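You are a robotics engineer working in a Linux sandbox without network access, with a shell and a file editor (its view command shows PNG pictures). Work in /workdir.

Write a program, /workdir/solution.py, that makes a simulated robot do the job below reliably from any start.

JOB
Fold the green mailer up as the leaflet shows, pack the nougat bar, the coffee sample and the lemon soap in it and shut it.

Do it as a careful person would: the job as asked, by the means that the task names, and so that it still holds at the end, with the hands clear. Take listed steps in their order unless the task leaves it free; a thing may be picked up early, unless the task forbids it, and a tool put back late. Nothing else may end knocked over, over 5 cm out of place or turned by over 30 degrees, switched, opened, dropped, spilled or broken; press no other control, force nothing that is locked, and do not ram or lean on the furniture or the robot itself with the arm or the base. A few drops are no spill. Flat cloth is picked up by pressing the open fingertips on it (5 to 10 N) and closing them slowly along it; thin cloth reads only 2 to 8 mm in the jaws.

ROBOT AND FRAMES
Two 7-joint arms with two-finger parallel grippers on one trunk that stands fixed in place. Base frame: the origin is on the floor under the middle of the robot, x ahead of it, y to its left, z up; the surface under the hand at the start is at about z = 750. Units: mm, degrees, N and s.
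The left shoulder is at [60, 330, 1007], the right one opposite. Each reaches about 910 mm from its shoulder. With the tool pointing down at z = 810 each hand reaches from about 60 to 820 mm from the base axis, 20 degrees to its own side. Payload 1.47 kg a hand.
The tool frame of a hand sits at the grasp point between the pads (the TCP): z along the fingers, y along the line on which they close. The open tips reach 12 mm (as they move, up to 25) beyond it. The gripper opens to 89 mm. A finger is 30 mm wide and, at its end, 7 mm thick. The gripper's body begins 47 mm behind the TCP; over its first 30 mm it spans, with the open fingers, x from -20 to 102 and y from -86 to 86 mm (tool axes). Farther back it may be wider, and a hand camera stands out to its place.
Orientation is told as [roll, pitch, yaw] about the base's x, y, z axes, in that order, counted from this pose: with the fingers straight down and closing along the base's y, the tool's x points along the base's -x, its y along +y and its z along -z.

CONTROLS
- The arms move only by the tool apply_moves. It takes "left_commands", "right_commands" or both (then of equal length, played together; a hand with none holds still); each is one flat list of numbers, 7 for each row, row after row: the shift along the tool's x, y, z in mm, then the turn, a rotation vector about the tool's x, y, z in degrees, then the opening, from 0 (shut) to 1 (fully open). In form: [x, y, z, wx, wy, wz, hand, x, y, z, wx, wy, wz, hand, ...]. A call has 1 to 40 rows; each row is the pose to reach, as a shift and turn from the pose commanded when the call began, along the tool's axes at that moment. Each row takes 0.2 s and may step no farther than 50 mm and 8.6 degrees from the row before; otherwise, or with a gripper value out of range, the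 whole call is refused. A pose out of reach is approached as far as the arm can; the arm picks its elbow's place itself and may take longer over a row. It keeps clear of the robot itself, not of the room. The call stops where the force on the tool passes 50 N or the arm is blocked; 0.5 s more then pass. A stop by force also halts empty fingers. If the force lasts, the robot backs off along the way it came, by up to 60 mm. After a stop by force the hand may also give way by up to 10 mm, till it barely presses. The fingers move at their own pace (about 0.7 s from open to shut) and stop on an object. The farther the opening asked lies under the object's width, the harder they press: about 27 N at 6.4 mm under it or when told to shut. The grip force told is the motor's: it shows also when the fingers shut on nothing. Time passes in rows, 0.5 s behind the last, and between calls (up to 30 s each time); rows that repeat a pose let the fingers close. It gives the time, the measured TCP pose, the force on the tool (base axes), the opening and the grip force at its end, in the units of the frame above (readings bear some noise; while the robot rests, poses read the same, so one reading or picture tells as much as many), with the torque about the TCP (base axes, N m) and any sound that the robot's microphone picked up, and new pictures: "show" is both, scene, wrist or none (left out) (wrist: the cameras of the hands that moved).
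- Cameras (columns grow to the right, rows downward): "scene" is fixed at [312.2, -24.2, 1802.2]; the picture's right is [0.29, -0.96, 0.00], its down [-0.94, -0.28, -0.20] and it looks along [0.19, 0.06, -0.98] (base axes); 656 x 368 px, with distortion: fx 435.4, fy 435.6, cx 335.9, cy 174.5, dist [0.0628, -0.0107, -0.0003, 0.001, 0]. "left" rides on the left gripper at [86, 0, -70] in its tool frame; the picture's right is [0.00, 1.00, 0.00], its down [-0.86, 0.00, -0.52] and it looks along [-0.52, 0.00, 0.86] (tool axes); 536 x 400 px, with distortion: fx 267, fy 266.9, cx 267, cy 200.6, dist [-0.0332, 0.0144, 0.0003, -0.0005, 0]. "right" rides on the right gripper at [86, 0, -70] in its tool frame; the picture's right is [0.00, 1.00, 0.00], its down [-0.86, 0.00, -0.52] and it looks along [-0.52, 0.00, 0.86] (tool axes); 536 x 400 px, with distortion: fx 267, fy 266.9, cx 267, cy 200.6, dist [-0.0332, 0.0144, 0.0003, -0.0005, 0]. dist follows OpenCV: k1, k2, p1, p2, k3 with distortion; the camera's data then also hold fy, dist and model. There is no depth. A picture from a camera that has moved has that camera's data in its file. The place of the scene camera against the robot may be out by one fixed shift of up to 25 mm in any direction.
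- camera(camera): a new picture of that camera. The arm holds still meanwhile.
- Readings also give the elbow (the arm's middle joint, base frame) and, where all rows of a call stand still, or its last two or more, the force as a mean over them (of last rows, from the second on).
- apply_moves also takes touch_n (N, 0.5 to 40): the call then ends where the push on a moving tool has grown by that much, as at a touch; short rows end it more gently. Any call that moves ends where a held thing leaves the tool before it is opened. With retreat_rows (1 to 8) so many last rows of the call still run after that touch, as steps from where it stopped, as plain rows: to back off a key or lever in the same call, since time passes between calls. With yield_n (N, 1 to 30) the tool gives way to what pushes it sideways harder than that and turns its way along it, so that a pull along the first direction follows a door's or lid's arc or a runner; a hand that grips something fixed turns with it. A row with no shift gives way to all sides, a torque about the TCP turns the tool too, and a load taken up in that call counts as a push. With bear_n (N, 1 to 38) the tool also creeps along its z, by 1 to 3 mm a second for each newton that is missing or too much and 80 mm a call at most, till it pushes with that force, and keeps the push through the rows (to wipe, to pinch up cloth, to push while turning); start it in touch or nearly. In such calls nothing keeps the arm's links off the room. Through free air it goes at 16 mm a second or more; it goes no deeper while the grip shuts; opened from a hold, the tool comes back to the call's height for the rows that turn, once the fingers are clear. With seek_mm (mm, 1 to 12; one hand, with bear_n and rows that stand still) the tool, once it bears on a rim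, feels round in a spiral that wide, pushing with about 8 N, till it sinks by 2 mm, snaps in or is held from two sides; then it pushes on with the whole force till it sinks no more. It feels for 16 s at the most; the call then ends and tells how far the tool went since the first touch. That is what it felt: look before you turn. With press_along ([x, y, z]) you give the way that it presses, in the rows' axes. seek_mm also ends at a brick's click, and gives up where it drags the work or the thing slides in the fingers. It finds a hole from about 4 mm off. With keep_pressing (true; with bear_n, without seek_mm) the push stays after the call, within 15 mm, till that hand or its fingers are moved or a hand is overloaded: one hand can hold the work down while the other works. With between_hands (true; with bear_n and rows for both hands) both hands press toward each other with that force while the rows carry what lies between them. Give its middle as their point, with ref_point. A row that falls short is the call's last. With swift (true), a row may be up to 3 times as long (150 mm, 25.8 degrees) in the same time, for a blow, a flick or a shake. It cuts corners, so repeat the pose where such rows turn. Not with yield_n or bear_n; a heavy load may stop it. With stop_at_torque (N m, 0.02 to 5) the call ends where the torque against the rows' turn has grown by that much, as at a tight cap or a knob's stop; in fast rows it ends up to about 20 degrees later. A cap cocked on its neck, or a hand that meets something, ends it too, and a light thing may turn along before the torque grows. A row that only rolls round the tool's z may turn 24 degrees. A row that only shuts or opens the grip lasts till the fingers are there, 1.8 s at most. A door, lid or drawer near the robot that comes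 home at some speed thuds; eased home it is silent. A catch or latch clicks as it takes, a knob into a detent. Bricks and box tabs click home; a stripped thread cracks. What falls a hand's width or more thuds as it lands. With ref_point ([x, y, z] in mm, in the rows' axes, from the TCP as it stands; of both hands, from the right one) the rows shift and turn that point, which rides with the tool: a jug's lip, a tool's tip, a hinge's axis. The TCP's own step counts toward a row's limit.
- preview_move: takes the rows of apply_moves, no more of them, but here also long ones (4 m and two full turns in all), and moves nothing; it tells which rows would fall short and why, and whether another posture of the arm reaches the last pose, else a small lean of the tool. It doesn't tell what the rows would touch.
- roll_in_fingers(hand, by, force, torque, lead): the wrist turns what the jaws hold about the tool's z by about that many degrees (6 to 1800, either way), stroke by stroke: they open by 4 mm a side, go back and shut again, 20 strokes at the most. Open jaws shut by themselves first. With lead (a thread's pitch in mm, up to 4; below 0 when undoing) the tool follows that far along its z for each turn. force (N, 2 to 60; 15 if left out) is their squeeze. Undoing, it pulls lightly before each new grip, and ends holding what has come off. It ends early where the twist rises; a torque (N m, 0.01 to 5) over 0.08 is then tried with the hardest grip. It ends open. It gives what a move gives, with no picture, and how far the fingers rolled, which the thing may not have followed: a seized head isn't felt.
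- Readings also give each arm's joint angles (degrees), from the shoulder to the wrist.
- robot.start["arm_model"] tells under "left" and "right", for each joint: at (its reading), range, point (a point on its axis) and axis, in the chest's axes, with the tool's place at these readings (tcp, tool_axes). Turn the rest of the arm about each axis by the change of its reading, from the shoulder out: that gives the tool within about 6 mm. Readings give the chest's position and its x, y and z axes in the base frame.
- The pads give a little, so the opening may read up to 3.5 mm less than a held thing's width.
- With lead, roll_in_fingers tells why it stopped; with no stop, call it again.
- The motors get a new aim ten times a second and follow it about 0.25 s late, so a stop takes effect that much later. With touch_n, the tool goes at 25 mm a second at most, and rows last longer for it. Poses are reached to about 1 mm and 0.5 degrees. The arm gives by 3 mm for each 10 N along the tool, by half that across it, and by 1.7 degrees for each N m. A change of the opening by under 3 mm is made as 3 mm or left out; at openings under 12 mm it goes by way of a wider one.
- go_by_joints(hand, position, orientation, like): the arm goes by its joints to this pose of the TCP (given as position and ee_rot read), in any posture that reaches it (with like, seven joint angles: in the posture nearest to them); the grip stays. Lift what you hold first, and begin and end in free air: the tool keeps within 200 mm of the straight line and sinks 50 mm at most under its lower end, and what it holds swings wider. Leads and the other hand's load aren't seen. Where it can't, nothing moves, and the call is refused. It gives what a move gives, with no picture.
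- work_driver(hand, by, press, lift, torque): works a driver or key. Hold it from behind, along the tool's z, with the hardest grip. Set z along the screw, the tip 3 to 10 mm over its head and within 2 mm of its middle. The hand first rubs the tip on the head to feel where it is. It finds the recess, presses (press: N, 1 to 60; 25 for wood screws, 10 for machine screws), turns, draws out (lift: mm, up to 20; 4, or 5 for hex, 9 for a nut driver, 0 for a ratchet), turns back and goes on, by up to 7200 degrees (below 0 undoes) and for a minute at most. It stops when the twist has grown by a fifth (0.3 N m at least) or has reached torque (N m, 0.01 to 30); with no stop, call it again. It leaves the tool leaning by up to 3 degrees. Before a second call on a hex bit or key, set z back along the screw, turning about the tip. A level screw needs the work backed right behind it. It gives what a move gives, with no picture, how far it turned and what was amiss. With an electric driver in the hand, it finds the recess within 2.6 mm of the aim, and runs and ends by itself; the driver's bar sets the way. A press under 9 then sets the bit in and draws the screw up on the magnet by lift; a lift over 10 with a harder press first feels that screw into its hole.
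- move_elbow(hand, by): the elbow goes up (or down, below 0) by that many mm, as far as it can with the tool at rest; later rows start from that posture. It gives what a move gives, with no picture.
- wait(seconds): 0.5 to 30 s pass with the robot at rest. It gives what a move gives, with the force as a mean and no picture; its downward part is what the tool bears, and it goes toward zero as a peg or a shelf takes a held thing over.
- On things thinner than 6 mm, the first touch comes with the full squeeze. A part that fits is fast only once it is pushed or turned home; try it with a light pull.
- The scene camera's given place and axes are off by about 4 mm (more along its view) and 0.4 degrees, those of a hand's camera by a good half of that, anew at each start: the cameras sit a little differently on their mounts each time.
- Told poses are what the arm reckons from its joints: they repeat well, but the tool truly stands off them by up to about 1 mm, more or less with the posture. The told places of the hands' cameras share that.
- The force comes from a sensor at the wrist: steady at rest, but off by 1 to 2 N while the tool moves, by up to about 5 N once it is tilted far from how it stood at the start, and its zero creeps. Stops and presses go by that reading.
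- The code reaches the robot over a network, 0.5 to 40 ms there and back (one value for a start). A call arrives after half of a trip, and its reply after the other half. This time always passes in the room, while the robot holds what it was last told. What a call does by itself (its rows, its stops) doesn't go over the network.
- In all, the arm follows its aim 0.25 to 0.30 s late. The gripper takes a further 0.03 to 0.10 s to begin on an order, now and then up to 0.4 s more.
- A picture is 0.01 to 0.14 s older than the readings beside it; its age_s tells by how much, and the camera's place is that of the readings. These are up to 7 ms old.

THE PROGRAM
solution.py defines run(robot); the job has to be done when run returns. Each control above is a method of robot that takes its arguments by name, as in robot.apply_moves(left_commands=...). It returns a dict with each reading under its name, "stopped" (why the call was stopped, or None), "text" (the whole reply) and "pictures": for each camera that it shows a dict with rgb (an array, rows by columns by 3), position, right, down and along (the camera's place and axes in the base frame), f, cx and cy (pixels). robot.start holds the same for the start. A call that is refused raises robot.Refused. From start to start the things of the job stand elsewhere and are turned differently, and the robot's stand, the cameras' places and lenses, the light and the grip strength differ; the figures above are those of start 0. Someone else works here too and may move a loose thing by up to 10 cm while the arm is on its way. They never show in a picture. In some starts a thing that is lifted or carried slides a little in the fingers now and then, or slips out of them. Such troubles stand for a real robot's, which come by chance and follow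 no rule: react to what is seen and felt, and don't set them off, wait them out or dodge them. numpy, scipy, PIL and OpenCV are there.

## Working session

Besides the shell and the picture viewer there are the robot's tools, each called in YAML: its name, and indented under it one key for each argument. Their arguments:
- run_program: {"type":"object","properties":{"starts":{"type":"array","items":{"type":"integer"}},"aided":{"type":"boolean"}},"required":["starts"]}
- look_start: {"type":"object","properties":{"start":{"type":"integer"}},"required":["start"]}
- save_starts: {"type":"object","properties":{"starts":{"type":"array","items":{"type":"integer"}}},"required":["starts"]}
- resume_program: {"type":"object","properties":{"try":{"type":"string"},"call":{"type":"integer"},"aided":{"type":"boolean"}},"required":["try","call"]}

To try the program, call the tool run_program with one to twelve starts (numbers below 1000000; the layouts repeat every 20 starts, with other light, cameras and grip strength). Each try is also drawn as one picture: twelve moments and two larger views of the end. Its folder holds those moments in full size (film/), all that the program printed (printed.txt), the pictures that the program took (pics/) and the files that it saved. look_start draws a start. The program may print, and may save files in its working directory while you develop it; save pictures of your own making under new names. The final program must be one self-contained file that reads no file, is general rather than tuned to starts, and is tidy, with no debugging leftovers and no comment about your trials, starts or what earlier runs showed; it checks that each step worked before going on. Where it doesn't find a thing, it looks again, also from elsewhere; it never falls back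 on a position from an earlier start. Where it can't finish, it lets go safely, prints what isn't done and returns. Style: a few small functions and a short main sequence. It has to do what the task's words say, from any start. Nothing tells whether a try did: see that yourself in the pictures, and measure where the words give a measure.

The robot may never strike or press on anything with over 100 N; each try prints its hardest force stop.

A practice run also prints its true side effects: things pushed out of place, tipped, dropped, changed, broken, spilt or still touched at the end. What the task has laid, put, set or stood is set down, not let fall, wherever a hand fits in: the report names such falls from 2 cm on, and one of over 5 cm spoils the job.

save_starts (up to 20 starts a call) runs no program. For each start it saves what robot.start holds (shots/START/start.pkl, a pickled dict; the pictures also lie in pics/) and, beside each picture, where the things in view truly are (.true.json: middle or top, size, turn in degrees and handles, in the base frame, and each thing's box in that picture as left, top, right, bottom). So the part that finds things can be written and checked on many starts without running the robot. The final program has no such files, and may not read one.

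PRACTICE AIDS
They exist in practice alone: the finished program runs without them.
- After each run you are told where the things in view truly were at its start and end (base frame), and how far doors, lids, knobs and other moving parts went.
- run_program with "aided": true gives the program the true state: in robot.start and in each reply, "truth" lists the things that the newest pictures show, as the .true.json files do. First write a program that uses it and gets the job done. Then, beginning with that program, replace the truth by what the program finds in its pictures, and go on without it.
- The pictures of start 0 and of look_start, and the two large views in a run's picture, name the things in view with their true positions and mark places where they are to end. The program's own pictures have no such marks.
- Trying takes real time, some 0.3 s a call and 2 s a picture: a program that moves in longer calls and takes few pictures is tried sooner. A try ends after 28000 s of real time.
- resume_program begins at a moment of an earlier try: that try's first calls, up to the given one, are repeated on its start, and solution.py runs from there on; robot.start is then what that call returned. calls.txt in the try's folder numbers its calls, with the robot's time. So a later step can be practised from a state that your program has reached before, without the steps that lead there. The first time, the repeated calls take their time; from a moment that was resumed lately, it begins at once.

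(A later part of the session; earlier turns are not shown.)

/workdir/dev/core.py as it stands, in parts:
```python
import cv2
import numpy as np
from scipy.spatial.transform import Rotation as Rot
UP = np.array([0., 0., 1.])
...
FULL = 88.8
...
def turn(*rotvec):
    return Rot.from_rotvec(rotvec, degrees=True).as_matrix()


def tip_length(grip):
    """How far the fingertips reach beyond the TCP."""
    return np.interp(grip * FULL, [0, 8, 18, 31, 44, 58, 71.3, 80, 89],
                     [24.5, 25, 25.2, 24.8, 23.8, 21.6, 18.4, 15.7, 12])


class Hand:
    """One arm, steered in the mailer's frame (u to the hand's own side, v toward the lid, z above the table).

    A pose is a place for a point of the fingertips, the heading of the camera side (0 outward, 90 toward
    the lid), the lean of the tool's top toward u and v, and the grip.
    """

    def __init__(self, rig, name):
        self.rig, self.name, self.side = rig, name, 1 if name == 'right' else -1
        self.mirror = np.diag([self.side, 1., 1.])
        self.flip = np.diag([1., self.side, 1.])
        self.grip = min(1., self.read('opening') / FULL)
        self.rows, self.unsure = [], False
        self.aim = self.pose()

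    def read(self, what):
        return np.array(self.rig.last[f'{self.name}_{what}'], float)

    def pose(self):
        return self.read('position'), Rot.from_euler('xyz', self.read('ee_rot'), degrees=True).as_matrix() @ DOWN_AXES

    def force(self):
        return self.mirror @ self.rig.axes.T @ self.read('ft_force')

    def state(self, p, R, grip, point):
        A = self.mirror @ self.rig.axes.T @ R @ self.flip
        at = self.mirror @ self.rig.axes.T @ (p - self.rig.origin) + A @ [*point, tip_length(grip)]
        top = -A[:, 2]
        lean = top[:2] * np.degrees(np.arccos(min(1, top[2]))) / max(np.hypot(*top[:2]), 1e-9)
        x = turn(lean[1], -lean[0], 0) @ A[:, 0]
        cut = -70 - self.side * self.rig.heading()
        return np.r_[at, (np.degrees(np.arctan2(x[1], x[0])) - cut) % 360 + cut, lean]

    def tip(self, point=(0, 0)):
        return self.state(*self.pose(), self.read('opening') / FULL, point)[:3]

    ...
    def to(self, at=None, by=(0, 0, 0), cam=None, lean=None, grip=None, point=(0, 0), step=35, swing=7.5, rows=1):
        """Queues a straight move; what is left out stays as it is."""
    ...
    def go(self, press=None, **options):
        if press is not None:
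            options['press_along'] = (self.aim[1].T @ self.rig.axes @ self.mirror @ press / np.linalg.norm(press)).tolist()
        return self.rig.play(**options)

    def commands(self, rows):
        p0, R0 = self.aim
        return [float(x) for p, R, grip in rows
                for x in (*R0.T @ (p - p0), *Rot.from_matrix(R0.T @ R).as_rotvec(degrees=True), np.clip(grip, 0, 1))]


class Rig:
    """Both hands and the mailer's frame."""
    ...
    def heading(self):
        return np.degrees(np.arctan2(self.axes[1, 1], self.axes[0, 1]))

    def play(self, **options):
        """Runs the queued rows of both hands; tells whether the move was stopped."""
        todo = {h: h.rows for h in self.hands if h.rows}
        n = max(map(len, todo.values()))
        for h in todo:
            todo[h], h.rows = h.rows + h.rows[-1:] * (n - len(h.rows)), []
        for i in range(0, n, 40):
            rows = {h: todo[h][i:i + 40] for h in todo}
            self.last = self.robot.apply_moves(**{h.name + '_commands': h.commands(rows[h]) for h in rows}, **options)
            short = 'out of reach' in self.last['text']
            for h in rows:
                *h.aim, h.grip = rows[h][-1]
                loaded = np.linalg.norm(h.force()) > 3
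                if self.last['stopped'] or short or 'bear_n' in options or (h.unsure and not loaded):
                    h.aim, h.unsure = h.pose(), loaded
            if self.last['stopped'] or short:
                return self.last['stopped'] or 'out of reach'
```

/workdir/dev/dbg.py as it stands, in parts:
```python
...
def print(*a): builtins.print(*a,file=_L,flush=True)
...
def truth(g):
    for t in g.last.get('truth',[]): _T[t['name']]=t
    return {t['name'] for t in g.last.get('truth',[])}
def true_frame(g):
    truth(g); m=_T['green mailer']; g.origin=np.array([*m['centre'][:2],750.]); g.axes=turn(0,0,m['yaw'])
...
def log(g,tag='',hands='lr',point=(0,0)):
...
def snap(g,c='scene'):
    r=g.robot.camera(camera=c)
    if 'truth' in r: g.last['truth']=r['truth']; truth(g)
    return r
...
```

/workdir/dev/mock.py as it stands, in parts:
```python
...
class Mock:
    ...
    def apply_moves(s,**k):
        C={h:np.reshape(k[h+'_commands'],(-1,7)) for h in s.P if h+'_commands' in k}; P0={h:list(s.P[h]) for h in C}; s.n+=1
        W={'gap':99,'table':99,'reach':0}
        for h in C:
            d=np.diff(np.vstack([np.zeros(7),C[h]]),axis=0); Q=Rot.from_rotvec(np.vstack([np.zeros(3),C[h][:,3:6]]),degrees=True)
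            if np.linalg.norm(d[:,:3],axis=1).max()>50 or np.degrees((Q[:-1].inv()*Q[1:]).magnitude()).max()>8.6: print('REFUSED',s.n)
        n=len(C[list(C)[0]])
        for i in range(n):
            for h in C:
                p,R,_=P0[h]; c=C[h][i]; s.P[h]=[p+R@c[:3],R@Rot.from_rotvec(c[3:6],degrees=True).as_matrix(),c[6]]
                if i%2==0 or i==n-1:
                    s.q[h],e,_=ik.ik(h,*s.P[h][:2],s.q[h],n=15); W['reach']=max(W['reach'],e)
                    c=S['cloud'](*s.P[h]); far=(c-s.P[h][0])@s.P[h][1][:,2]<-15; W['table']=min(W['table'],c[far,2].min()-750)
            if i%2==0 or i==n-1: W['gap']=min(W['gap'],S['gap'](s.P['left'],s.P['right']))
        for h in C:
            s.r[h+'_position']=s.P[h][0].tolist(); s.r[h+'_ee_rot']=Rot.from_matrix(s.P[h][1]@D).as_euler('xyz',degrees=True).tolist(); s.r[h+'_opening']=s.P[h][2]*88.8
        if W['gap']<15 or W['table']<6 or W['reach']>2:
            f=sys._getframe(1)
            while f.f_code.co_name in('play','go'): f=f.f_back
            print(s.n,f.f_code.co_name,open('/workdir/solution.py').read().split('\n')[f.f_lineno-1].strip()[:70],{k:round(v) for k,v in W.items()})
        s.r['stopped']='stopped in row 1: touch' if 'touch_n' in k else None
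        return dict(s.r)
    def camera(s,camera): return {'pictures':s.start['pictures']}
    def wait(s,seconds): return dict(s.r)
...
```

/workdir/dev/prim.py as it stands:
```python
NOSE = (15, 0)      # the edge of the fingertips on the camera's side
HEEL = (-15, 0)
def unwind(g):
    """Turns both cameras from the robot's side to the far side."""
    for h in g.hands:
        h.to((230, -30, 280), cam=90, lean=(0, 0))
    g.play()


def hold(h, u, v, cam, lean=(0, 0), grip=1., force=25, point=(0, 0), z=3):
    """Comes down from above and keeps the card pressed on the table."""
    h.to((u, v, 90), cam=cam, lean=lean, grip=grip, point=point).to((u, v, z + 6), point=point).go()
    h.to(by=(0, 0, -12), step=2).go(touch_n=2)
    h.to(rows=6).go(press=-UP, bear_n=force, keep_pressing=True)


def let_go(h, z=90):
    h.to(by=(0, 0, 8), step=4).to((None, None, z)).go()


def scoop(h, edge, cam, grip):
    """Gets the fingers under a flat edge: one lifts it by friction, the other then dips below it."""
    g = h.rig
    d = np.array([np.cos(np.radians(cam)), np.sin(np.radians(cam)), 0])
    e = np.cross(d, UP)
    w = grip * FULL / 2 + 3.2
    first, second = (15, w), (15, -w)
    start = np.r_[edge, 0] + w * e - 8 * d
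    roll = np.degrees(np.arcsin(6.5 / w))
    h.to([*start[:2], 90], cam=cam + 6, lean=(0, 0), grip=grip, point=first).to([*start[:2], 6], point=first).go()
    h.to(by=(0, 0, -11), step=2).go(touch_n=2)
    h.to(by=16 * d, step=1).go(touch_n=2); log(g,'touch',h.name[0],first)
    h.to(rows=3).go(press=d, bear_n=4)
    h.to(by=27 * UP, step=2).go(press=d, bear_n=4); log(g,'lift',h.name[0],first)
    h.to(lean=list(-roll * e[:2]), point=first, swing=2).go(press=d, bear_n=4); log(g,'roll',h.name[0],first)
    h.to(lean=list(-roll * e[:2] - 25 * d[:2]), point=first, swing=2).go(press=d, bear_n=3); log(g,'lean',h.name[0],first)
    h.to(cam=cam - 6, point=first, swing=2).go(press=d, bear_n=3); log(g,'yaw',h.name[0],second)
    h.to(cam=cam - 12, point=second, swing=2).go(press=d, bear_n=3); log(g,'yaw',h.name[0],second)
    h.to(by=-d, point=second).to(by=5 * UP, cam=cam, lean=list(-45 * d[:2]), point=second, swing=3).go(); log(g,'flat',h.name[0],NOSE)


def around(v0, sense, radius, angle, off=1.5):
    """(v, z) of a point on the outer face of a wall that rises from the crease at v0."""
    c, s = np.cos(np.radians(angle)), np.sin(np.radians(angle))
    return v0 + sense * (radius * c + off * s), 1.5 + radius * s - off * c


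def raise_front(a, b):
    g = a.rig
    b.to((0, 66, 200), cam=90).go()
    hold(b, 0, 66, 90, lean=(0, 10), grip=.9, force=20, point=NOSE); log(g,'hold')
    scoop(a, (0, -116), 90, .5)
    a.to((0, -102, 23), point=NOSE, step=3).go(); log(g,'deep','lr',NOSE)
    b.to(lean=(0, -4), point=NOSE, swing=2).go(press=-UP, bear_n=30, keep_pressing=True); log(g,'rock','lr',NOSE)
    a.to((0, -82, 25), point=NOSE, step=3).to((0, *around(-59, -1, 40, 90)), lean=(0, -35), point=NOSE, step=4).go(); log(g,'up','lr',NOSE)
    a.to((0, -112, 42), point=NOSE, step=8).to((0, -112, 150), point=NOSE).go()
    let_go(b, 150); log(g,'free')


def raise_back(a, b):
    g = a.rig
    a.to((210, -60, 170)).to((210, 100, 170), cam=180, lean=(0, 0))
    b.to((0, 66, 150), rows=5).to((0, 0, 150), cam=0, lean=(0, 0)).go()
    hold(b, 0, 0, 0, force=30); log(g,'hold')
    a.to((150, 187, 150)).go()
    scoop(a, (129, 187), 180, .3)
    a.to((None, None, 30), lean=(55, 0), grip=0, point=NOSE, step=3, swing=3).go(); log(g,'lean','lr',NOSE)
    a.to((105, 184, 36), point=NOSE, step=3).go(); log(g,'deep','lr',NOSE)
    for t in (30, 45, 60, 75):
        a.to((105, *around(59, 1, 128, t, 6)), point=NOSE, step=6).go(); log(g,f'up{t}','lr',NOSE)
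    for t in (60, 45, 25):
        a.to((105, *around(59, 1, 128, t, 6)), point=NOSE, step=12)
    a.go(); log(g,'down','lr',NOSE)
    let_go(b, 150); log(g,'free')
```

View /workdir/v/a.png

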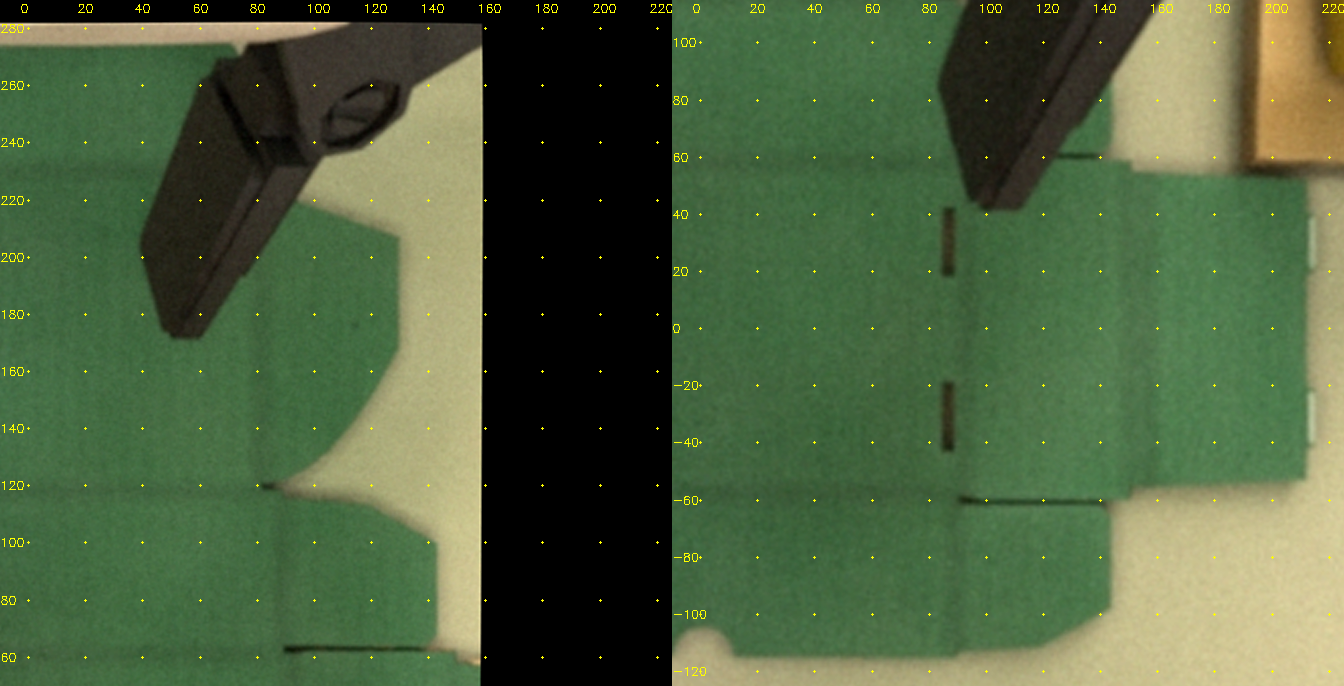

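```bash
cd /workdir && python3 - <<'EOF'
s=open('dev/core.py').read()
i=s.index('    def play(self')
s=s[:i]+'''    def play(self, **options):
        """Runs the queued rows of both hands; tells why they ended early, if they did."""
        todo = {h: h.rows for h in self.hands if h.rows}
        n, i = max(map(len, todo.values())), 0
        for h in todo:
            todo[h], h.rows = h.rows + h.rows[-1:] * (n - len(h.rows)), []
        while i < n:
            rows = {h: todo[h][i:i + 40] for h in todo}
            self.last = self.robot.apply_moves(**{h.name + '_commands': h.commands(rows[h]) for h in rows}, **options)
            why = self.last['stopped'] or ('out of reach' if 'out of reach' in self.last['text'] else None)
            for h in rows:
                *h.aim, h.grip = rows[h][-1]
                loaded = np.linalg.norm(h.force()) > 3
                if why or 'bear_n' in options or (h.unsure and not loaded):
                    h.aim, h.unsure = h.pose(), loaded
            if why and 'left the tool' in why and not any(h.holding for h in rows):
                i += int(re.search(r'row (\\d+)', why).group(1))
                todo = {h: h.bridge(todo[h][min(i, n) - 1]) + todo[h][i:] for h in todo}
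                n, i = max(map(len, todo.values())), 0
            elif why:
                return why
            else:
                i += 40
'''
s=s.replace("self.rows, self.unsure = [], False","self.rows, self.unsure, self.holding = [], False, False")
s=s.replace("""    def commands(self""","""    def bridge(self, row):
        \"\"\"Three rows from where the hand stopped to a row of its way.\"\"\"
        (p0, R0), (p, R, grip) = self.aim, row
        rest = Rot.from_matrix(R0.T @ R).as_rotvec(degrees=True)
        return [(p0 + k * (p - p0), R0 @ turn(*k * rest), grip) for k in (1 / 3, 2 / 3, 1)]

    def commands(self""")
s=s.replace("import cv2\n","import re\n\nimport cv2\n")
open('dev/core.py','w').write(s)
EOF
sed -n 15,30p runs/018_start19/calls.txt
cat > dev/e6.py <<'EOF'
def run(robot):
    g=Rig(robot); L,R=g.hands; h=R
    g.origin=np.array([439.,8,750]); g.axes=turn(0,0,-84); truth(g)
    d=np.array([-1.,0,0]); grip=.25; w=grip*FULL/2+3.2; first=(15,w)
    R.to((150,187,150)).go(); log(g,'start')
    for v,bias,N,tn,lean in ((196,6,4,2,0),(196,6,3,1,0),(196,6,5,2,0),(196,12,4,2,0),(190,6,4,2,-2),(190,6,4,2,2)):
        print(v,bias,N,tn,lean)
        h.to((140,v,40),cam=180+bias,lean=(lean,0),grip=grip,point=first).to((140,v,6),point=first).go()
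        h.to(by=(0,0,-11),step=2).go(touch_n=2); log(g,'table','r',first)
        h.to(by=16*d,step=1).go(touch_n=tn); log(g,'touch','r',first)
        h.to(rows=3).go(press=d,bear_n=N); log(g,'bear','r',first)
        for k in range(3):
            h.to(by=8*UP,step=2).go(press=d,bear_n=N); log(g,'lift','r',first)
            if h.tip(first)[0]<120: break
        if h.tip(first)[0]>120: h.to((None,None,6),point=first,step=3).to((140,None,None),point=first).go()
        h.to(by=(0,0,30)).go()
EOF
dev/B prim e6
```

```text
15 36.0 s apply_moves
16 37.0 s apply_moves
17 38.9 s apply_moves
18 42.3 s apply_moves
19 45.2 s apply_moves
20 46.5 s apply_moves
21 51.3 s apply_moves
22 52.8 s apply_moves
23 54.5 s apply_moves
24 56.2 s apply_moves
25 58.4 s apply_moves
26 59.9 s apply_moves
27 61.6 s apply_moves
28 63.3 s apply_moves
29 64.4 s apply_moves
30 67.8 s apply_moves
```

resume_program:
  try: "018_start19"
  call: 24
  aided: true

```text
start 19: the program ran to its end; ended at 128 s after 52 calls; force stops 0; side effects: sample box is still touched; picture: runs/019_start19/film.png
truly, at the start (base frame, mm): green mailer middle [435.0, 9.0, 751.0], turned -84.0 degrees; nougat bar middle [524.0, 352.0, 767.0], turned 99.0 degrees; green mailer inside top [439.0, 10.0, 753.0], turned -84.0 degrees; coffee sample middle [514.0, -423.0, 767.0], turned 5.0 degrees; lemon soap middle [499.0, -332.0, 767.0], turned 14.0 degrees; green mailer left outer wall middle [421.0, 131.0, 751.0], turned to -0.0 degrees (shut 90.0, open 0.0); green mailer left back ear middle [508.0, 134.0, 751.0], turned to 0.0 degrees (shut 90.0, open 0.0); green mailer left wall top middle [418.0, 163.0, 751.0], turned to 0.0 degrees (shut 90.0, open 0.0); green mailer left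 inner wall middle [414.0, 195.0, 751.0], turned to 0.0 degrees (shut 90.0, open 0.0); green mailer back wall middle [522.0, 19.0, 751.0], turned to -0.0 degrees (shut 90.0, open 0.0); green mailer left front ear middle [336.0, 115.0, 751.0], turned to -0.0 degrees (shut 90.0, open 0.0); green mailer front wall middle [348.0, 0.0, 751.0], turned to 0.0 degrees (shut 90.0, open 0.0); green mailer left lid wing middle [598.0, 131.0, 751.0], turned to 0.0 degrees (shut 90.0, open 0.0); green mailer lid middle [608.0, 28.0, 751.0], turned to -0.0 degrees (shut 90.0, open 0.0); green mailer right inner wall middle [455.0, -176.0, 751.0], turned to 0.0 degrees (shut 90.0, open 0.0); green mailer right outer wall middle [448.0, -112.0, 751.0], turned to -0.0 degrees (shut 90.0, open 0.0)
truly, at the end (base frame, mm): green mailer middle [442.0, 5.0, 751.0], turned -83.0 degrees; nougat bar middle [524.0, 352.0, 767.0], turned 99.0 degrees; green mailer inside top [446.0, 6.0, 753.0], turned -83.0 degrees; coffee sample middle [514.0, -423.0, 767.0], turned 5.0 degrees; lemon soap middle [499.0, -332.0, 767.0], turned 14.0 degrees; green mailer right lid wing middle [629.0, -75.0, 757.0], turned to 14.9 degrees (shut 90.0, open 0.0); green mailer front wall middle [361.0, -5.0, 769.0], turned to 37.1 degrees (shut 90.0, open 0.0); green mailer back wall middle [530.0, 16.0, 752.0], turned to 0.0 degrees (shut 90.0, open 0.0); green mailer right back ear middle [542.0, -99.0, 752.0], turned to 0.2 degrees (shut 90.0, open 0.0); green mailer right outer wall middle [457.0, -116.0, 752.0], turned to 0.6 degrees (shut 90.0, open 0.0); green mailer left outer wall middle [427.0, 127.0, 752.0], turned to 0.4 degrees (shut 90.0, open 0.0); green mailer right front ear middle [376.0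, -120.0, 768.0], turned to -0.0 degrees (shut 90.0, open 0.0); green mailer left front ear middle [348.0, 111.0, 768.0], turned to -0.0 degrees (shut 90.0, open 0.0); green mailer left back ear middle [514.0, 131.0, 752.0], turned to 0.1 degrees (shut 90.0, open 0.0); green mailer right wall top middle [461.0, -148.0, 752.0], turned to -0.0 degrees (shut 90.0, open 0.0); green mailer left wall top middle [423.0, 159.0, 752.0], turned to -0.1 degrees (shut 90.0, open 0.0)
truly, parts that move: green mailer left outer wall turns from 90 (shut) to 0 (open) degrees: -0 at the start, -0 to 1.3 on the way, 0.4 at the end; green mailer left back ear turns from 90 (shut) to 0 (open) degrees: 0 at the start, 0 to 0.1 on the way, 0.1 at the end; green mailer left wall top turns from 90 (shut) to 0 (open) degrees: 0 at the start, -0.1 to 0 on the way, -0.1 at the end; green mailer left inner wall turns from 90 (shut) to 0 (open) degrees: 0 at the start, 0 to 0 on the way, 0 at the end; green mailer back wall turns from 90 (shut) to 0 (open) degrees: -0 at the start, -0 to 9 on the way, 0 at the end; green mailer left front ear turns from 90 (shut) to 0 (open) degrees: -0 at the start, -0 to -0 on the way, -0 at the end; green mailer front wall turns from 90 (shut) to 0 (open) degrees: 0 at the start, 0 to 78.5 on the way, 37.1 at the end; green mailer left lid wing turns from 90 (shut) to 0 (open) degrees: 0 at the start, 0 to 0 on the way, 0 at the end
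```

```bash
cd /workdir && dev/L
```

```text
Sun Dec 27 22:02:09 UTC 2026
/workdir/runs/019_start19
start   58s |l -1.8 1.9 2.1 F 7.3 -6.7 30.3 |r 150.3 186.7 149.1 F -0.4 0.4 0.0 | fw=37 BOX 2 1 1 y0 t0 
196 6 4 2 0
table   61s |r 140.3 195.2 0.5 F -0.1 0.5 -0.1 | fw=37 BOX 2 1 1 y0 t0 STOP:row 5 (right hand): the force on the tool changed 
touch   62s |r 139.7 195.6 0.7 F -0.1 0.6 -0.1 | fw=37 BOX 2 1 1 y0 t0 STOP:row 3 (right hand): the force on the tool changed 
bear    63s |r 133.5 196.2 0.9 F -0.1 0.2 -0.2 | fw=37 BOX 2 1 1 y0 t0 
lift    64s |r 127.5 195.7 9.0 F -0.1 0.5 0.0 | fw=37 BOX 2 1 1 y0 t0 
lift    66s |r 119.7 195.7 16.2 F 0.0 0.3 -0.3 | fw=37 BOX 2 1 1 y0 t0 
196 6 3 1 0
table   70s |r 140.4 196.7 0.6 F -0.0 0.5 -0.2 | fw=37 BOX 2 1 1 y0 t0 STOP:row 5 (right hand): the force on the tool changed 
touch   71s |r 139.7 196.9 0.7 F -0.0 0.6 -0.3 | fw=37 BOX 2 1 1 y0 t0 STOP:row 3 (right hand): the force on the tool changed 
bear    72s |r 135.8 197.6 1.0 F -0.3 0.5 -0.3 | fw=37 BOX 2 1 1 y0 t0 
lift    73s |r 129.3 197.5 8.6 F -0.4 0.2 -0.3 | fw=37 BOX 2 1 1 y0 t0 
lift    75s |r 123.4 197.1 16.7 F 0.2 0.5 -0.2 | fw=37 BOX 2 1 1 y0 t0 
lift    76s |r 117.7 197.0 24.5 F -0.3 0.4 0.0 | fw=37 BOX 2 2 1 y0 t0 
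196 6 5 2 0
table   80s |r 139.3 195.1 0.5 F -0.4 0.4 0.1 | fw=37 BOX 2 2 1 y0 t0 STOP:row 6 (right hand): the force on the tool changed 
touch   82s |r 135.6 195.7 0.6 F -0.2 0.3 0.0 | fw=37 BOX 2 2 1 y0 t0 STOP:row 6 (right hand): the force on the tool changed 
bear    83s |r 132.4 196.1 0.4 F 4.3 -0.1 0.5 | fw=37 BOX 2 2 1 y0 t0 
lift    84s |r 131.8 196.2 7.2 F 4.1 0.7 -0.8 | fw=37 rlw=9 BOX 2 2 1 y0 t0 
lift    86s |r 130.3 196.2 14.7 F 3.7 1.1 -1.3 | fw=37 rlw=16 BOX 2 2 1 y0 t0 
lift    87s |r 127.5 195.8 22.9 F 2.8 1.2 -1.2 | fw=37 rlw=26 BOX 2 2 1 y0 t0 
196 12 4 2 0
table   93s |r 140.7 197.0 0.4 F -0.4 0.4 0.1 | fw=37 rlw=9 BOX 2 2 1 y1 t0 STOP:row 5 (right hand): the force on the tool changed 
touch   94s |r 139.0 197.2 0.4 F 0.5 0.6 0.9 | fw=37 rlw=9 BOX 2 2 1 y1 t0 STOP:row 3 (right hand): the force on the tool changed 
bear    96s |r 134.3 197.1 0.2 F -0.1 0.2 1.1 | fw=37 rlw=9 BOX 2 2 1 y0 t0 
lift    97s |r 130.6 196.8 7.9 F 3.6 -0.3 -0.2 | fw=37 rlw=14 BOX 2 2 1 y1 t0 
lift    98s |r 128.3 196.8 16.4 F 2.2 0.2 -0.8 | fw=37 rlw=23 BOX 2 2 1 y1 t0 
lift    100s |r 125.3 196.6 23.7 F 1.9 0.4 -1.0 | fw=37 rlw=32 BOX 2 2 1 y1 t0 
190 6 4 2 -2
table   105s |r 139.4 189.7 0.4 F -0.2 0.6 0.1 | fw=37 rlw=12 BOX 2 3 1 y1 t0 STOP:row 5 (right hand): the force on the tool changed 
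touch   106s |r 138.2 190.2 0.6 F -0.1 0.4 0.0 | fw=37 rlw=12 BOX 2 3 1 y1 t0 STOP:row 3 (right hand): the force on the tool changed 
bear    107s |r 133.5 190.2 0.7 F -0.1 0.5 0.0 | fw=37 rlw=12 BOX 3 3 1 y1 t0 
lift    109s |r 129.0 190.3 8.1 F 4.0 -0.6 0.2 | fw=37 rlw=19 BOX 3 3 1 y1 t0 
lift    110s |r 126.4 189.9 15.6 F 1.6 0.4 -1.0 | fw=37 rlw=28 BOX 3 3 1 y1 t0 
lift    112s |r 123.4 189.9 24.2 F 1.7 -0.7 -1.2 | fw=37 rlw=34 BOX 3 3 1 y1 t0 
190 6 4 2 2
table   118s |r 140.1 190.8 1.5 F -0.3 0.2 -0.3 | fw=37 rlw=14 BOX 3 3 1 y1 t0 STOP:row 6 (right hand): the force on the tool changed 
touch   119s |r 139.3 190.6 1.8 F -0.0 0.5 -0.2 | fw=37 rlw=14 BOX 3 3 1 y1 t0 STOP:row 3 (right hand): the force on the tool changed 
bear    120s |r 133.7 190.8 1.5 F 0.6 0.0 1.2 | fw=37 rlw=14 BOX 3 3 1 y1 t0 
lift    122s |r 128.4 190.9 8.9 F 2.9 0.2 -0.3 | fw=37 rlw=18 BOX 3 3 1 y1 t0 
lift    123s |r 125.3 190.8 17.4 F 1.9 0.6 -0.9 | fw=37 rlw=28 BOX 3 3 1 y1 t0 
lift    124s |r 121.5 190.5 25.1 F 1.5 0.5 -1.4 | fw=37 rlw=36 BOX 3 3 1 y1 t0 
```

```bash
cd /workdir && python3 - <<'EOF'
s=open('dev/prim.py').read()
s=s.replace("""    h.to(by=16 * d, step=1).go(touch_n=2); log(g,'touch',h.name[0],first)
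    h.to(rows=3).go(press=d, bear_n=4)
""","""    while h.force() @ d > -2.5 and (h.tip(first) - start) @ d < 18:
        h.to(rows=3).go(press=d, bear_n=4); log(g,'touch',h.name[0],first)
""")
s=s.replace("""def raise_front""","""def drag(h, origin, heading):
    g = h.rig
    hold(h, 0, 0, 90, force=12); log(g,'hold')
    goal = h.mirror @ g.axes.T @ (origin - g.origin)
    h.to([*goal[:2], None], cam=90 + h.side * (heading - g.heading()), step=8, swing=4).go(press=-UP, bear_n=12); log(g,'drag')
    let_go(h)
    g.origin, g.axes = origin, turn(0, 0, heading - 90)


def raise_front""")
open('dev/prim.py','w').write(s)
EOF
cat > dev/e6.py <<'EOF'
def run(robot):
    g=Rig(robot); L,R=g.hands
    truth(g); unwind(g); true_frame(g)
    drag(L,np.array([400.,0,750]),0); log(g,'dragged'); true_frame(g)
    raise_front(R,L); true_frame(g)
    raise_back(R,L); true_frame(g)
    L.to((178,0,150),lean=(15,0)).go()
    hold(L,178,0,0,lean=(15,0),force=30,point=NOSE); log(g,'hold')
    for t in (45,60,75,90,105,120,135):
        R.to((105,*around(59,1,128,t,6)),point=NOSE,step=6).go(); log(g,f'up{t}','r',NOSE)
    for t in (120,105,90,75,55):
        R.to((105,*around(59,1,128,t,6)),point=NOSE,step=12)
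    R.to(by=(70,0,0)).go(); log(g,'off')
EOF
sed -i "s/log(g,f'up{t}','lr',NOSE)/log(g,f'up{t}','r',NOSE)/" dev/prim.py
python3 - <<'EOF'
s=open('/workdir/dev/mock.py').read()
s=s.replace("        s.r['stopped']='stopped in row 1: touch' if 'touch_n' in k else None\n","""        s.r['stopped']='stopped in row 1: touch' if 'touch_n' in k else None
        for h in C: s.r[h+'_ft_force']=(-k['bear_n']*(P0[h][1]@k.get('press_along',[0,0,1]))).tolist() if 'bear_n' in k else [0,0,0]
""")
open('/workdir/dev/mock.py','w').write(s)
EOF
dev/B prim e6; python3 dev/mock.py 19
```

```text
start 19 calls 58
```

run_program:
  starts: [19]
  aided: true

```text
start 19: the program ran to its end; ended at 127 s after 62 calls; force stops 0; side effects: sample box left inner is still touched; picture: runs/020_start19/film.png
truly, at the start (base frame, mm): green mailer middle [435.0, 9.0, 751.0], turned -84.0 degrees; nougat bar middle [524.0, 352.0, 767.0], turned 99.0 degrees; green mailer inside top [439.0, 10.0, 753.0], turned -84.0 degrees; coffee sample middle [514.0, -423.0, 767.0], turned 5.0 degrees; lemon soap middle [499.0, -332.0, 767.0], turned 14.0 degrees; green mailer left outer wall middle [421.0, 131.0, 751.0], turned to -0.0 degrees (shut 90.0, open 0.0); green mailer left back ear middle [508.0, 134.0, 751.0], turned to 0.0 degrees (shut 90.0, open 0.0); green mailer left wall top middle [418.0, 163.0, 751.0], turned to 0.0 degrees (shut 90.0, open 0.0); green mailer left inner wall middle [414.0, 195.0, 751.0], turned to 0.0 degrees (shut 90.0, open 0.0); green mailer back wall middle [522.0, 19.0, 751.0], turned to -0.0 degrees (shut 90.0, open 0.0); green mailer left front ear middle [336.0, 115.0, 751.0], turned to -0.0 degrees (shut 90.0, open 0.0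); green mailer front wall middle [348.0, 0.0, 751.0], turned to 0.0 degrees (shut 90.0, open 0.0); green mailer left lid wing middle [598.0, 131.0, 751.0], turned to 0.0 degrees (shut 90.0, open 0.0); green mailer lid middle [608.0, 28.0, 751.0], turned to -0.0 degrees (shut 90.0, open 0.0); green mailer right inner wall middle [455.0, -176.0, 751.0], turned to 0.0 degrees (shut 90.0, open 0.0); green mailer right outer wall middle [448.0, -112.0, 751.0], turned to -0.0 degrees (shut 90.0, open 0.0)
truly, at the end (base frame, mm): green mailer middle [412.0, -1.0, 752.0], turned -85.0 degrees; nougat bar middle [524.0, 352.0, 767.0], turned 99.0 degrees; green mailer inside top [416.0, 0.0, 753.0], turned -85.0 degrees; coffee sample middle [514.0, -423.0, 767.0], turned 5.0 degrees; lemon soap middle [499.0, -332.0, 767.0], turned 14.0 degrees; green mailer left wall top middle [398.0, 154.0, 751.0], turned to -0.8 degrees (shut 90.0, open 0.0); green mailer left inner wall middle [395.0, 185.0, 751.0], turned to 1.0 degrees (shut 90.0, open 0.0); green mailer left outer wall middle [401.0, 121.0, 752.0], turned to -0.1 degrees (shut 90.0, open 0.0); green mailer left back ear middle [486.0, 123.0, 762.0], turned to 0.4 degrees (shut 90.0, open 0.0); green mailer left front ear middle [321.0, 108.0, 768.0], turned to 0.4 degrees (shut 90.0, open 0.0); green mailer right lid wing middle [585.0, -87.0, 803.0], turned to 19.8 degrees (shut 90.0, open 0.0); green mailer right back ear middle [507.0, -109.0, 762.0], turned to 0.2 degrees (shut 90.0, open 0.0); green mailer right inner wall middle [429.0, -187.0, 752.0], turned to -0.2 degrees (shut 90.0, open 0.0); green mailer left lid wing middle [569.0, 117.0, 796.0], turned to 0.0 degrees (shut 90.0, open 0.0); green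 mailer right wall top middle [426.0, -155.0, 752.0], turned to -0.1 degrees (shut 90.0, open 0.0); green mailer back wall middle [498.0, 7.0, 763.0], turned to 22.5 degrees (shut 90.0, open 0.0)
truly, parts that move: green mailer left outer wall turns from 90 (shut) to 0 (open) degrees: -0 at the start, -0.2 to 4.3 on the way, -0.1 at the end; green mailer left back ear turns from 90 (shut) to 0 (open) degrees: 0 at the start, 0 to 0.4 on the way, 0.4 at the end; green mailer left wall top turns from 90 (shut) to 0 (open) degrees: 0 at the start, -0.8 to 3 on the way, -0.8 at the end; green mailer left inner wall turns from 90 (shut) to 0 (open) degrees: 0 at the start, 0 to 2.5 on the way, 1 at the end; green mailer back wall turns from 90 (shut) to 0 (open) degrees: -0 at the start, -0 to 63 on the way, 22.5 at the end; green mailer left front ear turns from 90 (shut) to 0 (open) degrees: -0 at the start, -0 to 0.4 on the way, 0.4 at the end; green mailer front wall turns from 90 (shut) to 0 (open) degrees: 0 at the start, 0 to 79.3 on the way, 36.9 at the end; green mailer left lid wing turns from 90 (shut) to 0 (open) degrees: 0 at the start, 0 to 0 on the way, 0 at the end
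```

```bash
cd /workdir && dev/L
```

```text
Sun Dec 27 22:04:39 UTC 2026
/workdir/runs/020_start19
hold    12s |l -0.5 0.6 3.2 F 3.1 -3.2 12.6 |r 236.0 -40.8 280.4 F -0.1 0.0 0.2 |  
drag    13s |l -6.2 -31.5 1.2 F 0.7 3.1 10.0 |r 236.1 -40.7 280.3 F 0.0 0.0 0.0 |  BOX 4 -28 1 y-2 t0 
dragged 16s |l -0.7 4.0 90.1 F -0.0 0.1 -0.2 |r 230.1 19.4 280.2 F 0.1 0.4 0.1 |  BOX -2 5 1 y4 t0 
hold    23s |l -2.1 52.2 4.5 F 2.9 -6.2 19.8 |r 232.5 -2.3 280.4 F 0.0 0.3 -0.2 |  
touch   29s |r 25.7 -120.1 -0.1 F -0.2 0.1 0.0 |  
touch   30s |r 25.8 -116.2 -0.2 F -0.1 -2.2 0.6 |  
touch   31s |r 25.9 -114.7 -0.4 F 0.8 -3.5 0.7 |  BOX 0 2 2 y0 t0 
lift    34s |r 26.3 -112.4 25.3 F 1.2 -2.5 -0.7 | bw=8 fw=2 BOX 1 3 9 y0 t8 
roll    36s |r 26.5 -112.1 25.7 F 1.0 -2.1 -0.7 | bw=8 fw=2 BOX 1 3 9 y0 t8 
lean    40s |r 26.3 -111.1 26.5 F 0.5 -5.6 0.2 | bw=8 fw=2 BOX 1 4 9 y0 t8 
yaw     41s |r -24.1 -105.9 16.4 F 0.9 -5.1 -0.4 | bw=8 fw=2 BOX 1 4 10 y0 t8 
yaw     43s |r -24.2 -105.9 16.4 F -0.2 -4.5 -0.4 | bw=8 fw=2 BOX 1 4 10 y0 t8 
flat    46s |r 1.3 -105.3 22.0 F -1.1 -0.6 -0.8 | bw=8 fw=2 BOX 1 4 10 y0 t8 
deep    46s |l -2.3 70.5 2.1 F 2.3 -0.9 18.6 |r 0.3 -103.8 22.1 F -0.5 -3.8 -0.8 | bw=9 fw=3 BOX 1 5 10 y0 t9 
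rock    48s |l -2.1 70.6 4.9 F 7.1 -3.7 32.0 |r 0.5 -102.4 21.7 F -0.0 -1.5 -4.5 | bw=4 fw=17 BOX 1 4 6 y0 t4 
up      52s |l -2.3 71.7 3.8 F 5.9 -1.0 29.0 |r -1.1 -62.1 40.1 F -1.1 -4.9 -4.0 | fw=79 BOX 1 5 2 y0 t1 
free    58s |l -1.9 55.2 149.6 F 0.1 -0.1 -0.5 |r 0.1 -123.8 140.9 F -0.5 -0.3 -0.3 | fw=37 BOX 1 4 2 y0 t0 
hold    67s |l -1.4 1.2 2.5 F 8.6 -7.3 30.3 |r 209.3 99.9 169.3 F 0.0 0.5 -0.2 | fw=37 
touch   73s |r 132.7 204.1 0.4 F 2.7 1.3 0.1 | fw=37 BOX 2 1 1 y0 t0 
lift    76s |r 130.6 204.0 25.5 F 3.2 -0.2 -1.1 | bw=5 fw=37 l=2 rlw=10 BOX 2 2 1 y0 t0 
roll    79s |r 129.4 204.7 26.1 F 3.5 -0.1 -0.6 | bw=4 fw=37 l=3 rlw=10 BOX 2 2 1 y1 t0 
lean    82s |r 127.9 205.1 27.2 F 4.2 0.6 -0.3 | bw=4 fw=37 l=3 rlw=12 BOX 2 2 1 y1 t0 
yaw     84s |r 124.8 174.5 15.9 F 5.1 0.7 -0.7 | bw=4 fw=37 l=3 rlw=14 BOX 2 3 1 y1 t0 
yaw     85s |r 124.9 173.8 16.5 F 3.2 1.0 -0.6 | bw=5 fw=37 l=3 rlw=14 BOX 2 3 1 y1 t0 
flat    88s |r 123.3 188.8 21.5 F 0.9 -0.8 -1.1 | bw=7 fw=37 l=3 rlw=12 BOX 2 3 1 y1 t0 
lean    90s |l 12.2 3.2 2.0 F 6.5 -4.3 30.3 |r 123.5 189.5 30.3 F -0.5 0.1 -1.1 | bw=9 fw=37 l=4 rlw=11 BOX 2 3 1 y1 t0 
deep    92s |l 12.2 3.3 2.0 F 6.2 -4.2 30.0 |r 105.4 184.8 36.2 F 1.0 0.6 -0.8 | bw=8 fw=37 l=5 rlw=31 BOX 2 3 1 y1 t0 
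up30    93s |r 105.5 173.8 60.4 F 1.3 -0.6 -2.5 | bw=19 fw=37 l=7 rlw=33 BOX 2 3 1 y1 t0 
up45    95s |r 105.6 155.0 88.5 F 0.5 0.4 -2.3 | bw=34 fw=37 l=8 rlw=36 BOX 2 3 1 y1 t0 
up60    97s |r 105.1 129.3 109.2 F 1.2 0.5 -2.3 | bw=48 fw=37 l=8 rlw=40 BOX 2 3 1 y1 t0 
up75    98s |r 105.3 99.7 124.6 F 0.9 0.9 -1.7 | bw=63 fw=37 l=8 rlw=42 BOX 2 3 1 y1 t0 
down    101s |l 11.8 3.3 2.0 F 5.6 -3.9 29.1 |r 105.0 179.0 49.7 F -0.5 -0.4 0.2 | bw=25 fw=37 rlw=20 BOX 2 3 1 y1 t0 
free    103s |l 0.0 -1.5 134.0 F 0.4 0.1 0.1 |r 113.4 178.9 37.5 F -0.3 -0.6 0.3 | bw=25 fw=37 rlw=20 BOX 2 3 2 y1 t0 
hold    109s |l 162.8 1.8 6.0 F 2.7 -7.0 27.9 |r 114.4 173.8 37.8 F -0.4 -0.4 0.2 | bw=25 fw=37? rlw=20 
up45    112s |r 105.1 154.9 88.1 F -0.4 0.1 -0.2 | bw=32 fw=37? low=2 rlw=24 BOX -1 0 11 y0 t4 
up60    113s |r 105.3 129.7 109.4 F 0.0 0.0 -0.2 | bw=32? fw=37? liw=2 low=4 lwt=3 rlw=24 BOX -2 0 23 y0 t10 
up75    115s |r 104.9 98.8 123.5 F -0.5 -0.3 0.1 | bw=32? fw=37? rlw=20 
up90    117s |r 105.2 66.2 129.6 F -0.6 -0.2 -0.2 | bw=32? fw=37? rlw=20 
up105   118s |r 105.5 33.0 127.6 F -0.6 -0.2 -0.1 | bw=32? fw=37? rlw=20 
up120   120s |r 105.8 1.1 116.1 F -0.7 -0.6 0.1 | bw=32? fw=37? rlw=20? 
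up135   122s |r 105.9 -26.0 96.8 F -0.6 -0.1 0.2 | bw=32? fw=37 rlw=20? 
off     127s |l 162.7 2.3 5.9 F 2.6 -5.8 28.1 |r 182.3 139.3 89.6 F -0.8 -0.4 -0.1 | bw=22 fw=37? rlw=20 
```

```bash
cd /workdir && python3 - <<'EOF'
s=open('dev/core.py').read()
s=s.replace('''class Hand:''','''def on_tip(point, grip):
    """Tool coordinates of a fingertip point: (x, which finger: -1, 1, or 0 for midway)."""
    return np.array([point[0], point[1] * (grip * FULL / 2 + 3.2), tip_length(grip)])


class Hand:''').replace("A @ [*point, tip_length(grip)]","A @ on_tip(point, grip)")
open('dev/core.py','w').write(s)
s=open('dev/prim.py').read()
s=s.replace("first, second = (15, w), (15, -w)","first, second = (15, 1), (15, -1)")
import re
s=s.replace("; log(g,'roll',h.name[0],first)","").replace("; log(g,'lean',h.name[0],first)","").replace("point=first, swing=2).go(press=d, bear_n=3); log(g,'yaw',h.name[0],second)","point=first, swing=2).go(press=d, bear_n=3)").replace("; log(g,'touch',h.name[0],first)","")
s=s[:s.index("def raise_front")]+'''def raise_walls(a, b):
    g = a.rig
    hold(b, 0, 62, 90, lean=(0, 10), grip=.9, force=20, point=NOSE); log(g,'hold')
    scoop(a, (0, -114), 90, .5)
    a.to((0, -102, 23), point=NOSE, step=3).go()
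    b.to(lean=(0, -4), point=NOSE, swing=2).go(press=-UP, bear_n=30, keep_pressing=True)
    a.to((0, -82, 25), point=NOSE, step=3).to((0, *around(-59, -1, 40, 90)), lean=(0, -35), point=NOSE, step=4).go(); log(g,'up','lr',NOSE)
    a.to((0, -112, 42), point=NOSE, step=8).to((0, -112, 130), point=NOSE).to((210, -60, 150)).to((170, 187, 130), cam=180, lean=(0, 0)).go()
    b.to(lean=(0, -35), point=HEEL, swing=4).go(press=-UP, bear_n=30, keep_pressing=True); log(g,'rock','lr',HEEL)
    scoop(a, (129, 189), 180, .27)
    a.to((None, None, 30), lean=(55, 0), grip=0, point=NOSE, step=3, swing=3).to((108, 186, 40), point=NOSE, step=3)
    sweep_lid(a, 30, 95); log(g,'up','lr',NOSE)
    sweep_lid(a, 80, 40); log(g,'down','lr',NOSE)
    let_go(b, 120); log(g,'free')


def sweep_lid(h, start, end):
    for t in np.linspace(start, end, int(abs(end - start) // 15) + 2):
        h.to((np.interp(t, [20, 50], [105, 88]), *around(59, 1, 128, t, 6)), point=NOSE, step=8)
    h.go()


def set_walls(a, b):
    g = a.rig
    b.to((100, -20, 150)).to((178, 0, 150), cam=0, lean=(15, 0)).go()
    hold(b, 178, 0, 0, lean=(15, 0), force=30, point=NOSE); log(g,'hold')
    sweep_lid(a, 55, 90); log(g,'up','r',NOSE)
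    sweep_lid(a, 105, 125); log(g,'up','r',NOSE)
    sweep_lid(a, 135, 145); log(g,'up','r',NOSE)
    sweep_lid(a, 130, 60); log(g,'back','r',NOSE)
    a.to(by=(90, 0, 0)).to((180, -130, 130)).to((0, -130, 100), lean=(0, -25)).to((0, -125, 14)).go()
    for t in (50, 70, 90, 105, 120, 138):
        a.to((0, *around(-59, -1, 42, t, 8)), step=5)
    a.go(); log(g,'front','r')
    for t in (120, 100, 80, 50):
        a.to((0, *around(-59, -1, 42, t, 8)), step=10)
    a.to((0, -120, 90)).go(); log(g,'off','r')
    let_go(b, 120); log(g,'free')


def fold_ear(h, sense, end):
    g = h.rig
    def at(t): return 90 + 42 * np.cos(np.radians(t)), sense * (72 - 42 * np.sin(np.radians(t))), 25
    h.to((170, sense * 105, 90), cam=180, lean=(30, 0), grip=0).to((170, sense * 105, 25)).to(at(-40)).go()
    for t in np.linspace(-20, end, 9):
        h.to(at(t), step=6)
    h.go(); log(g,'ear',h.name[0])
    for t in np.linspace(end, 45, 5):
        h.to(at(t), step=10)
    h.to((165, sense * 30, 60)).go(); log(g,'off',h.name[0])
'''
open('dev/prim.py','w').write(s)
EOF
cat > dev/e6.py <<'EOF'
def run(robot):
    g=Rig(robot); L,R=g.hands
    truth(g); unwind(g); true_frame(g)
    drag(L,np.array([400.,0,750]),0); true_frame(g)
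    raise_walls(R,L); true_frame(g)
    set_walls(R,L); true_frame(g)
    R.to((170,-105,110),lean=(30,0)).go()
    hold(L,55,0,0,lean=(15,0),grip=.7,point=NOSE); log(g,'hold')
    fold_ear(R,-1,135); fold_ear(R,1,135); snap(g,'right')
EOF
dev/B prim e6; python3 dev/mock.py 19
```

```text
start 19 calls 57
```

run_program:
  starts: [19]
  aided: true

```text
start 19: the program ran to its end; ended at 165 s after 62 calls; force stops 0; side effects: sample box is still touched; picture: runs/021_start19/film.png
truly, at the start (base frame, mm): green mailer middle [435.0, 9.0, 751.0], turned -84.0 degrees; nougat bar middle [524.0, 352.0, 767.0], turned 99.0 degrees; green mailer inside top [439.0, 10.0, 753.0], turned -84.0 degrees; coffee sample middle [514.0, -423.0, 767.0], turned 5.0 degrees; lemon soap middle [499.0, -332.0, 767.0], turned 14.0 degrees; green mailer left outer wall middle [421.0, 131.0, 751.0], turned to -0.0 degrees (shut 90.0, open 0.0); green mailer left back ear middle [508.0, 134.0, 751.0], turned to 0.0 degrees (shut 90.0, open 0.0); green mailer left wall top middle [418.0, 163.0, 751.0], turned to 0.0 degrees (shut 90.0, open 0.0); green mailer left inner wall middle [414.0, 195.0, 751.0], turned to 0.0 degrees (shut 90.0, open 0.0); green mailer back wall middle [522.0, 19.0, 751.0], turned to -0.0 degrees (shut 90.0, open 0.0); green mailer left front ear middle [336.0, 115.0, 751.0], turned to -0.0 degrees (shut 90.0, open 0.0); green mailer front wall middle [348.0, 0.0, 751.0], turned to 0.0 degrees (shut 90.0, open 0.0); green mailer left lid wing middle [598.0, 131.0, 751.0], turned to 0.0 degrees (shut 90.0, open 0.0); green mailer lid middle [608.0, 28.0, 751.0], turned to -0.0 degrees (shut 90.0, open 0.0); green mailer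 right inner wall middle [455.0, -176.0, 751.0], turned to 0.0 degrees (shut 90.0, open 0.0); green mailer right outer wall middle [448.0, -112.0, 751.0], turned to -0.0 degrees (shut 90.0, open 0.0)
truly, at the end (base frame, mm): green mailer middle [412.0, -2.0, 751.0], turned -85.0 degrees; nougat bar middle [524.0, 352.0, 767.0], turned 99.0 degrees; green mailer inside top [416.0, -1.0, 753.0], turned -85.0 degrees; green mailer left outer wall middle [402.0, 120.0, 752.0], turned to 0.1 degrees (shut 90.0, open 0.0); green mailer right inner wall middle [428.0, -188.0, 752.0], turned to -0.0 degrees (shut 90.0, open 0.0); green mailer front wall middle [338.0, -8.0, 775.0], turned to 55.7 degrees (shut 90.0, open 0.0); green mailer right wall top middle [425.0, -156.0, 752.0], turned to -0.0 degrees (shut 90.0, open 0.0); green mailer right outer wall middle [423.0, -124.0, 752.0], turned to 0.3 degrees (shut 90.0, open 0.0); green mailer back wall middle [500.0, 6.0, 751.0], turned to 0.0 degrees (shut 90.0, open 0.0); green mailer left front ear middle [329.0, 108.0, 774.0], turned to 0.3 degrees (shut 90.0, open 0.0); green mailer left wall top middle [399.0, 153.0, 752.0], turned to -0.7 degrees (shut 90.0, open 0.0); green mailer left back ear middle [489.0, 121.0, 752.0], turned to 0.2 degrees (shut 90.0, open 0.0); green mailer right back ear middle [509.0, -110.0, 752.0], turned to 0.0 degrees (shut 90.0, open 0.0); green mailer right front ear middle [367.0, -102.0, 789.0], turned to 76.2 degrees (shut 90.0, open 0.0); green mailer left inner wall middle [397.0, 184.0, 752.0], turned to 0.7 degrees (shut 90.0, open 0.0); green mailer lid middle [586.0, 13.0, 752.0], turned to -0.0 degrees (shut 90.0, open 0.0)
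truly, parts that move: green mailer left outer wall turns from 90 (shut) to 0 (open) degrees: -0 at the start, -0 to 1.3 on the way, 0.1 at the end; green mailer left back ear turns from 90 (shut) to 0 (open) degrees: 0 at the start, 0 to 0.2 on the way, 0.2 at the end; green mailer left wall top turns from 90 (shut) to 0 (open) degrees: 0 at the start, -1 to 0 on the way, -0.7 at the end; green mailer left inner wall turns from 90 (shut) to 0 (open) degrees: 0 at the start, 0 to 1.1 on the way, 0.7 at the end; green mailer back wall turns from 90 (shut) to 0 (open) degrees: -0 at the start, -0 to 8.8 on the way, 0 at the end; green mailer left front ear turns from 90 (shut) to 0 (open) degrees: -0 at the start, -0 to 0.3 on the way, 0.3 at the end; green mailer front wall turns from 90 (shut) to 0 (open) degrees: 0 at the start, 0 to 123.9 on the way, 55.7 at the end; green mailer left lid wing turns from 90 (shut) to 0 (open) degrees: 0 at the start, 0 to 0.2 on the way, 0.2 at the end
```

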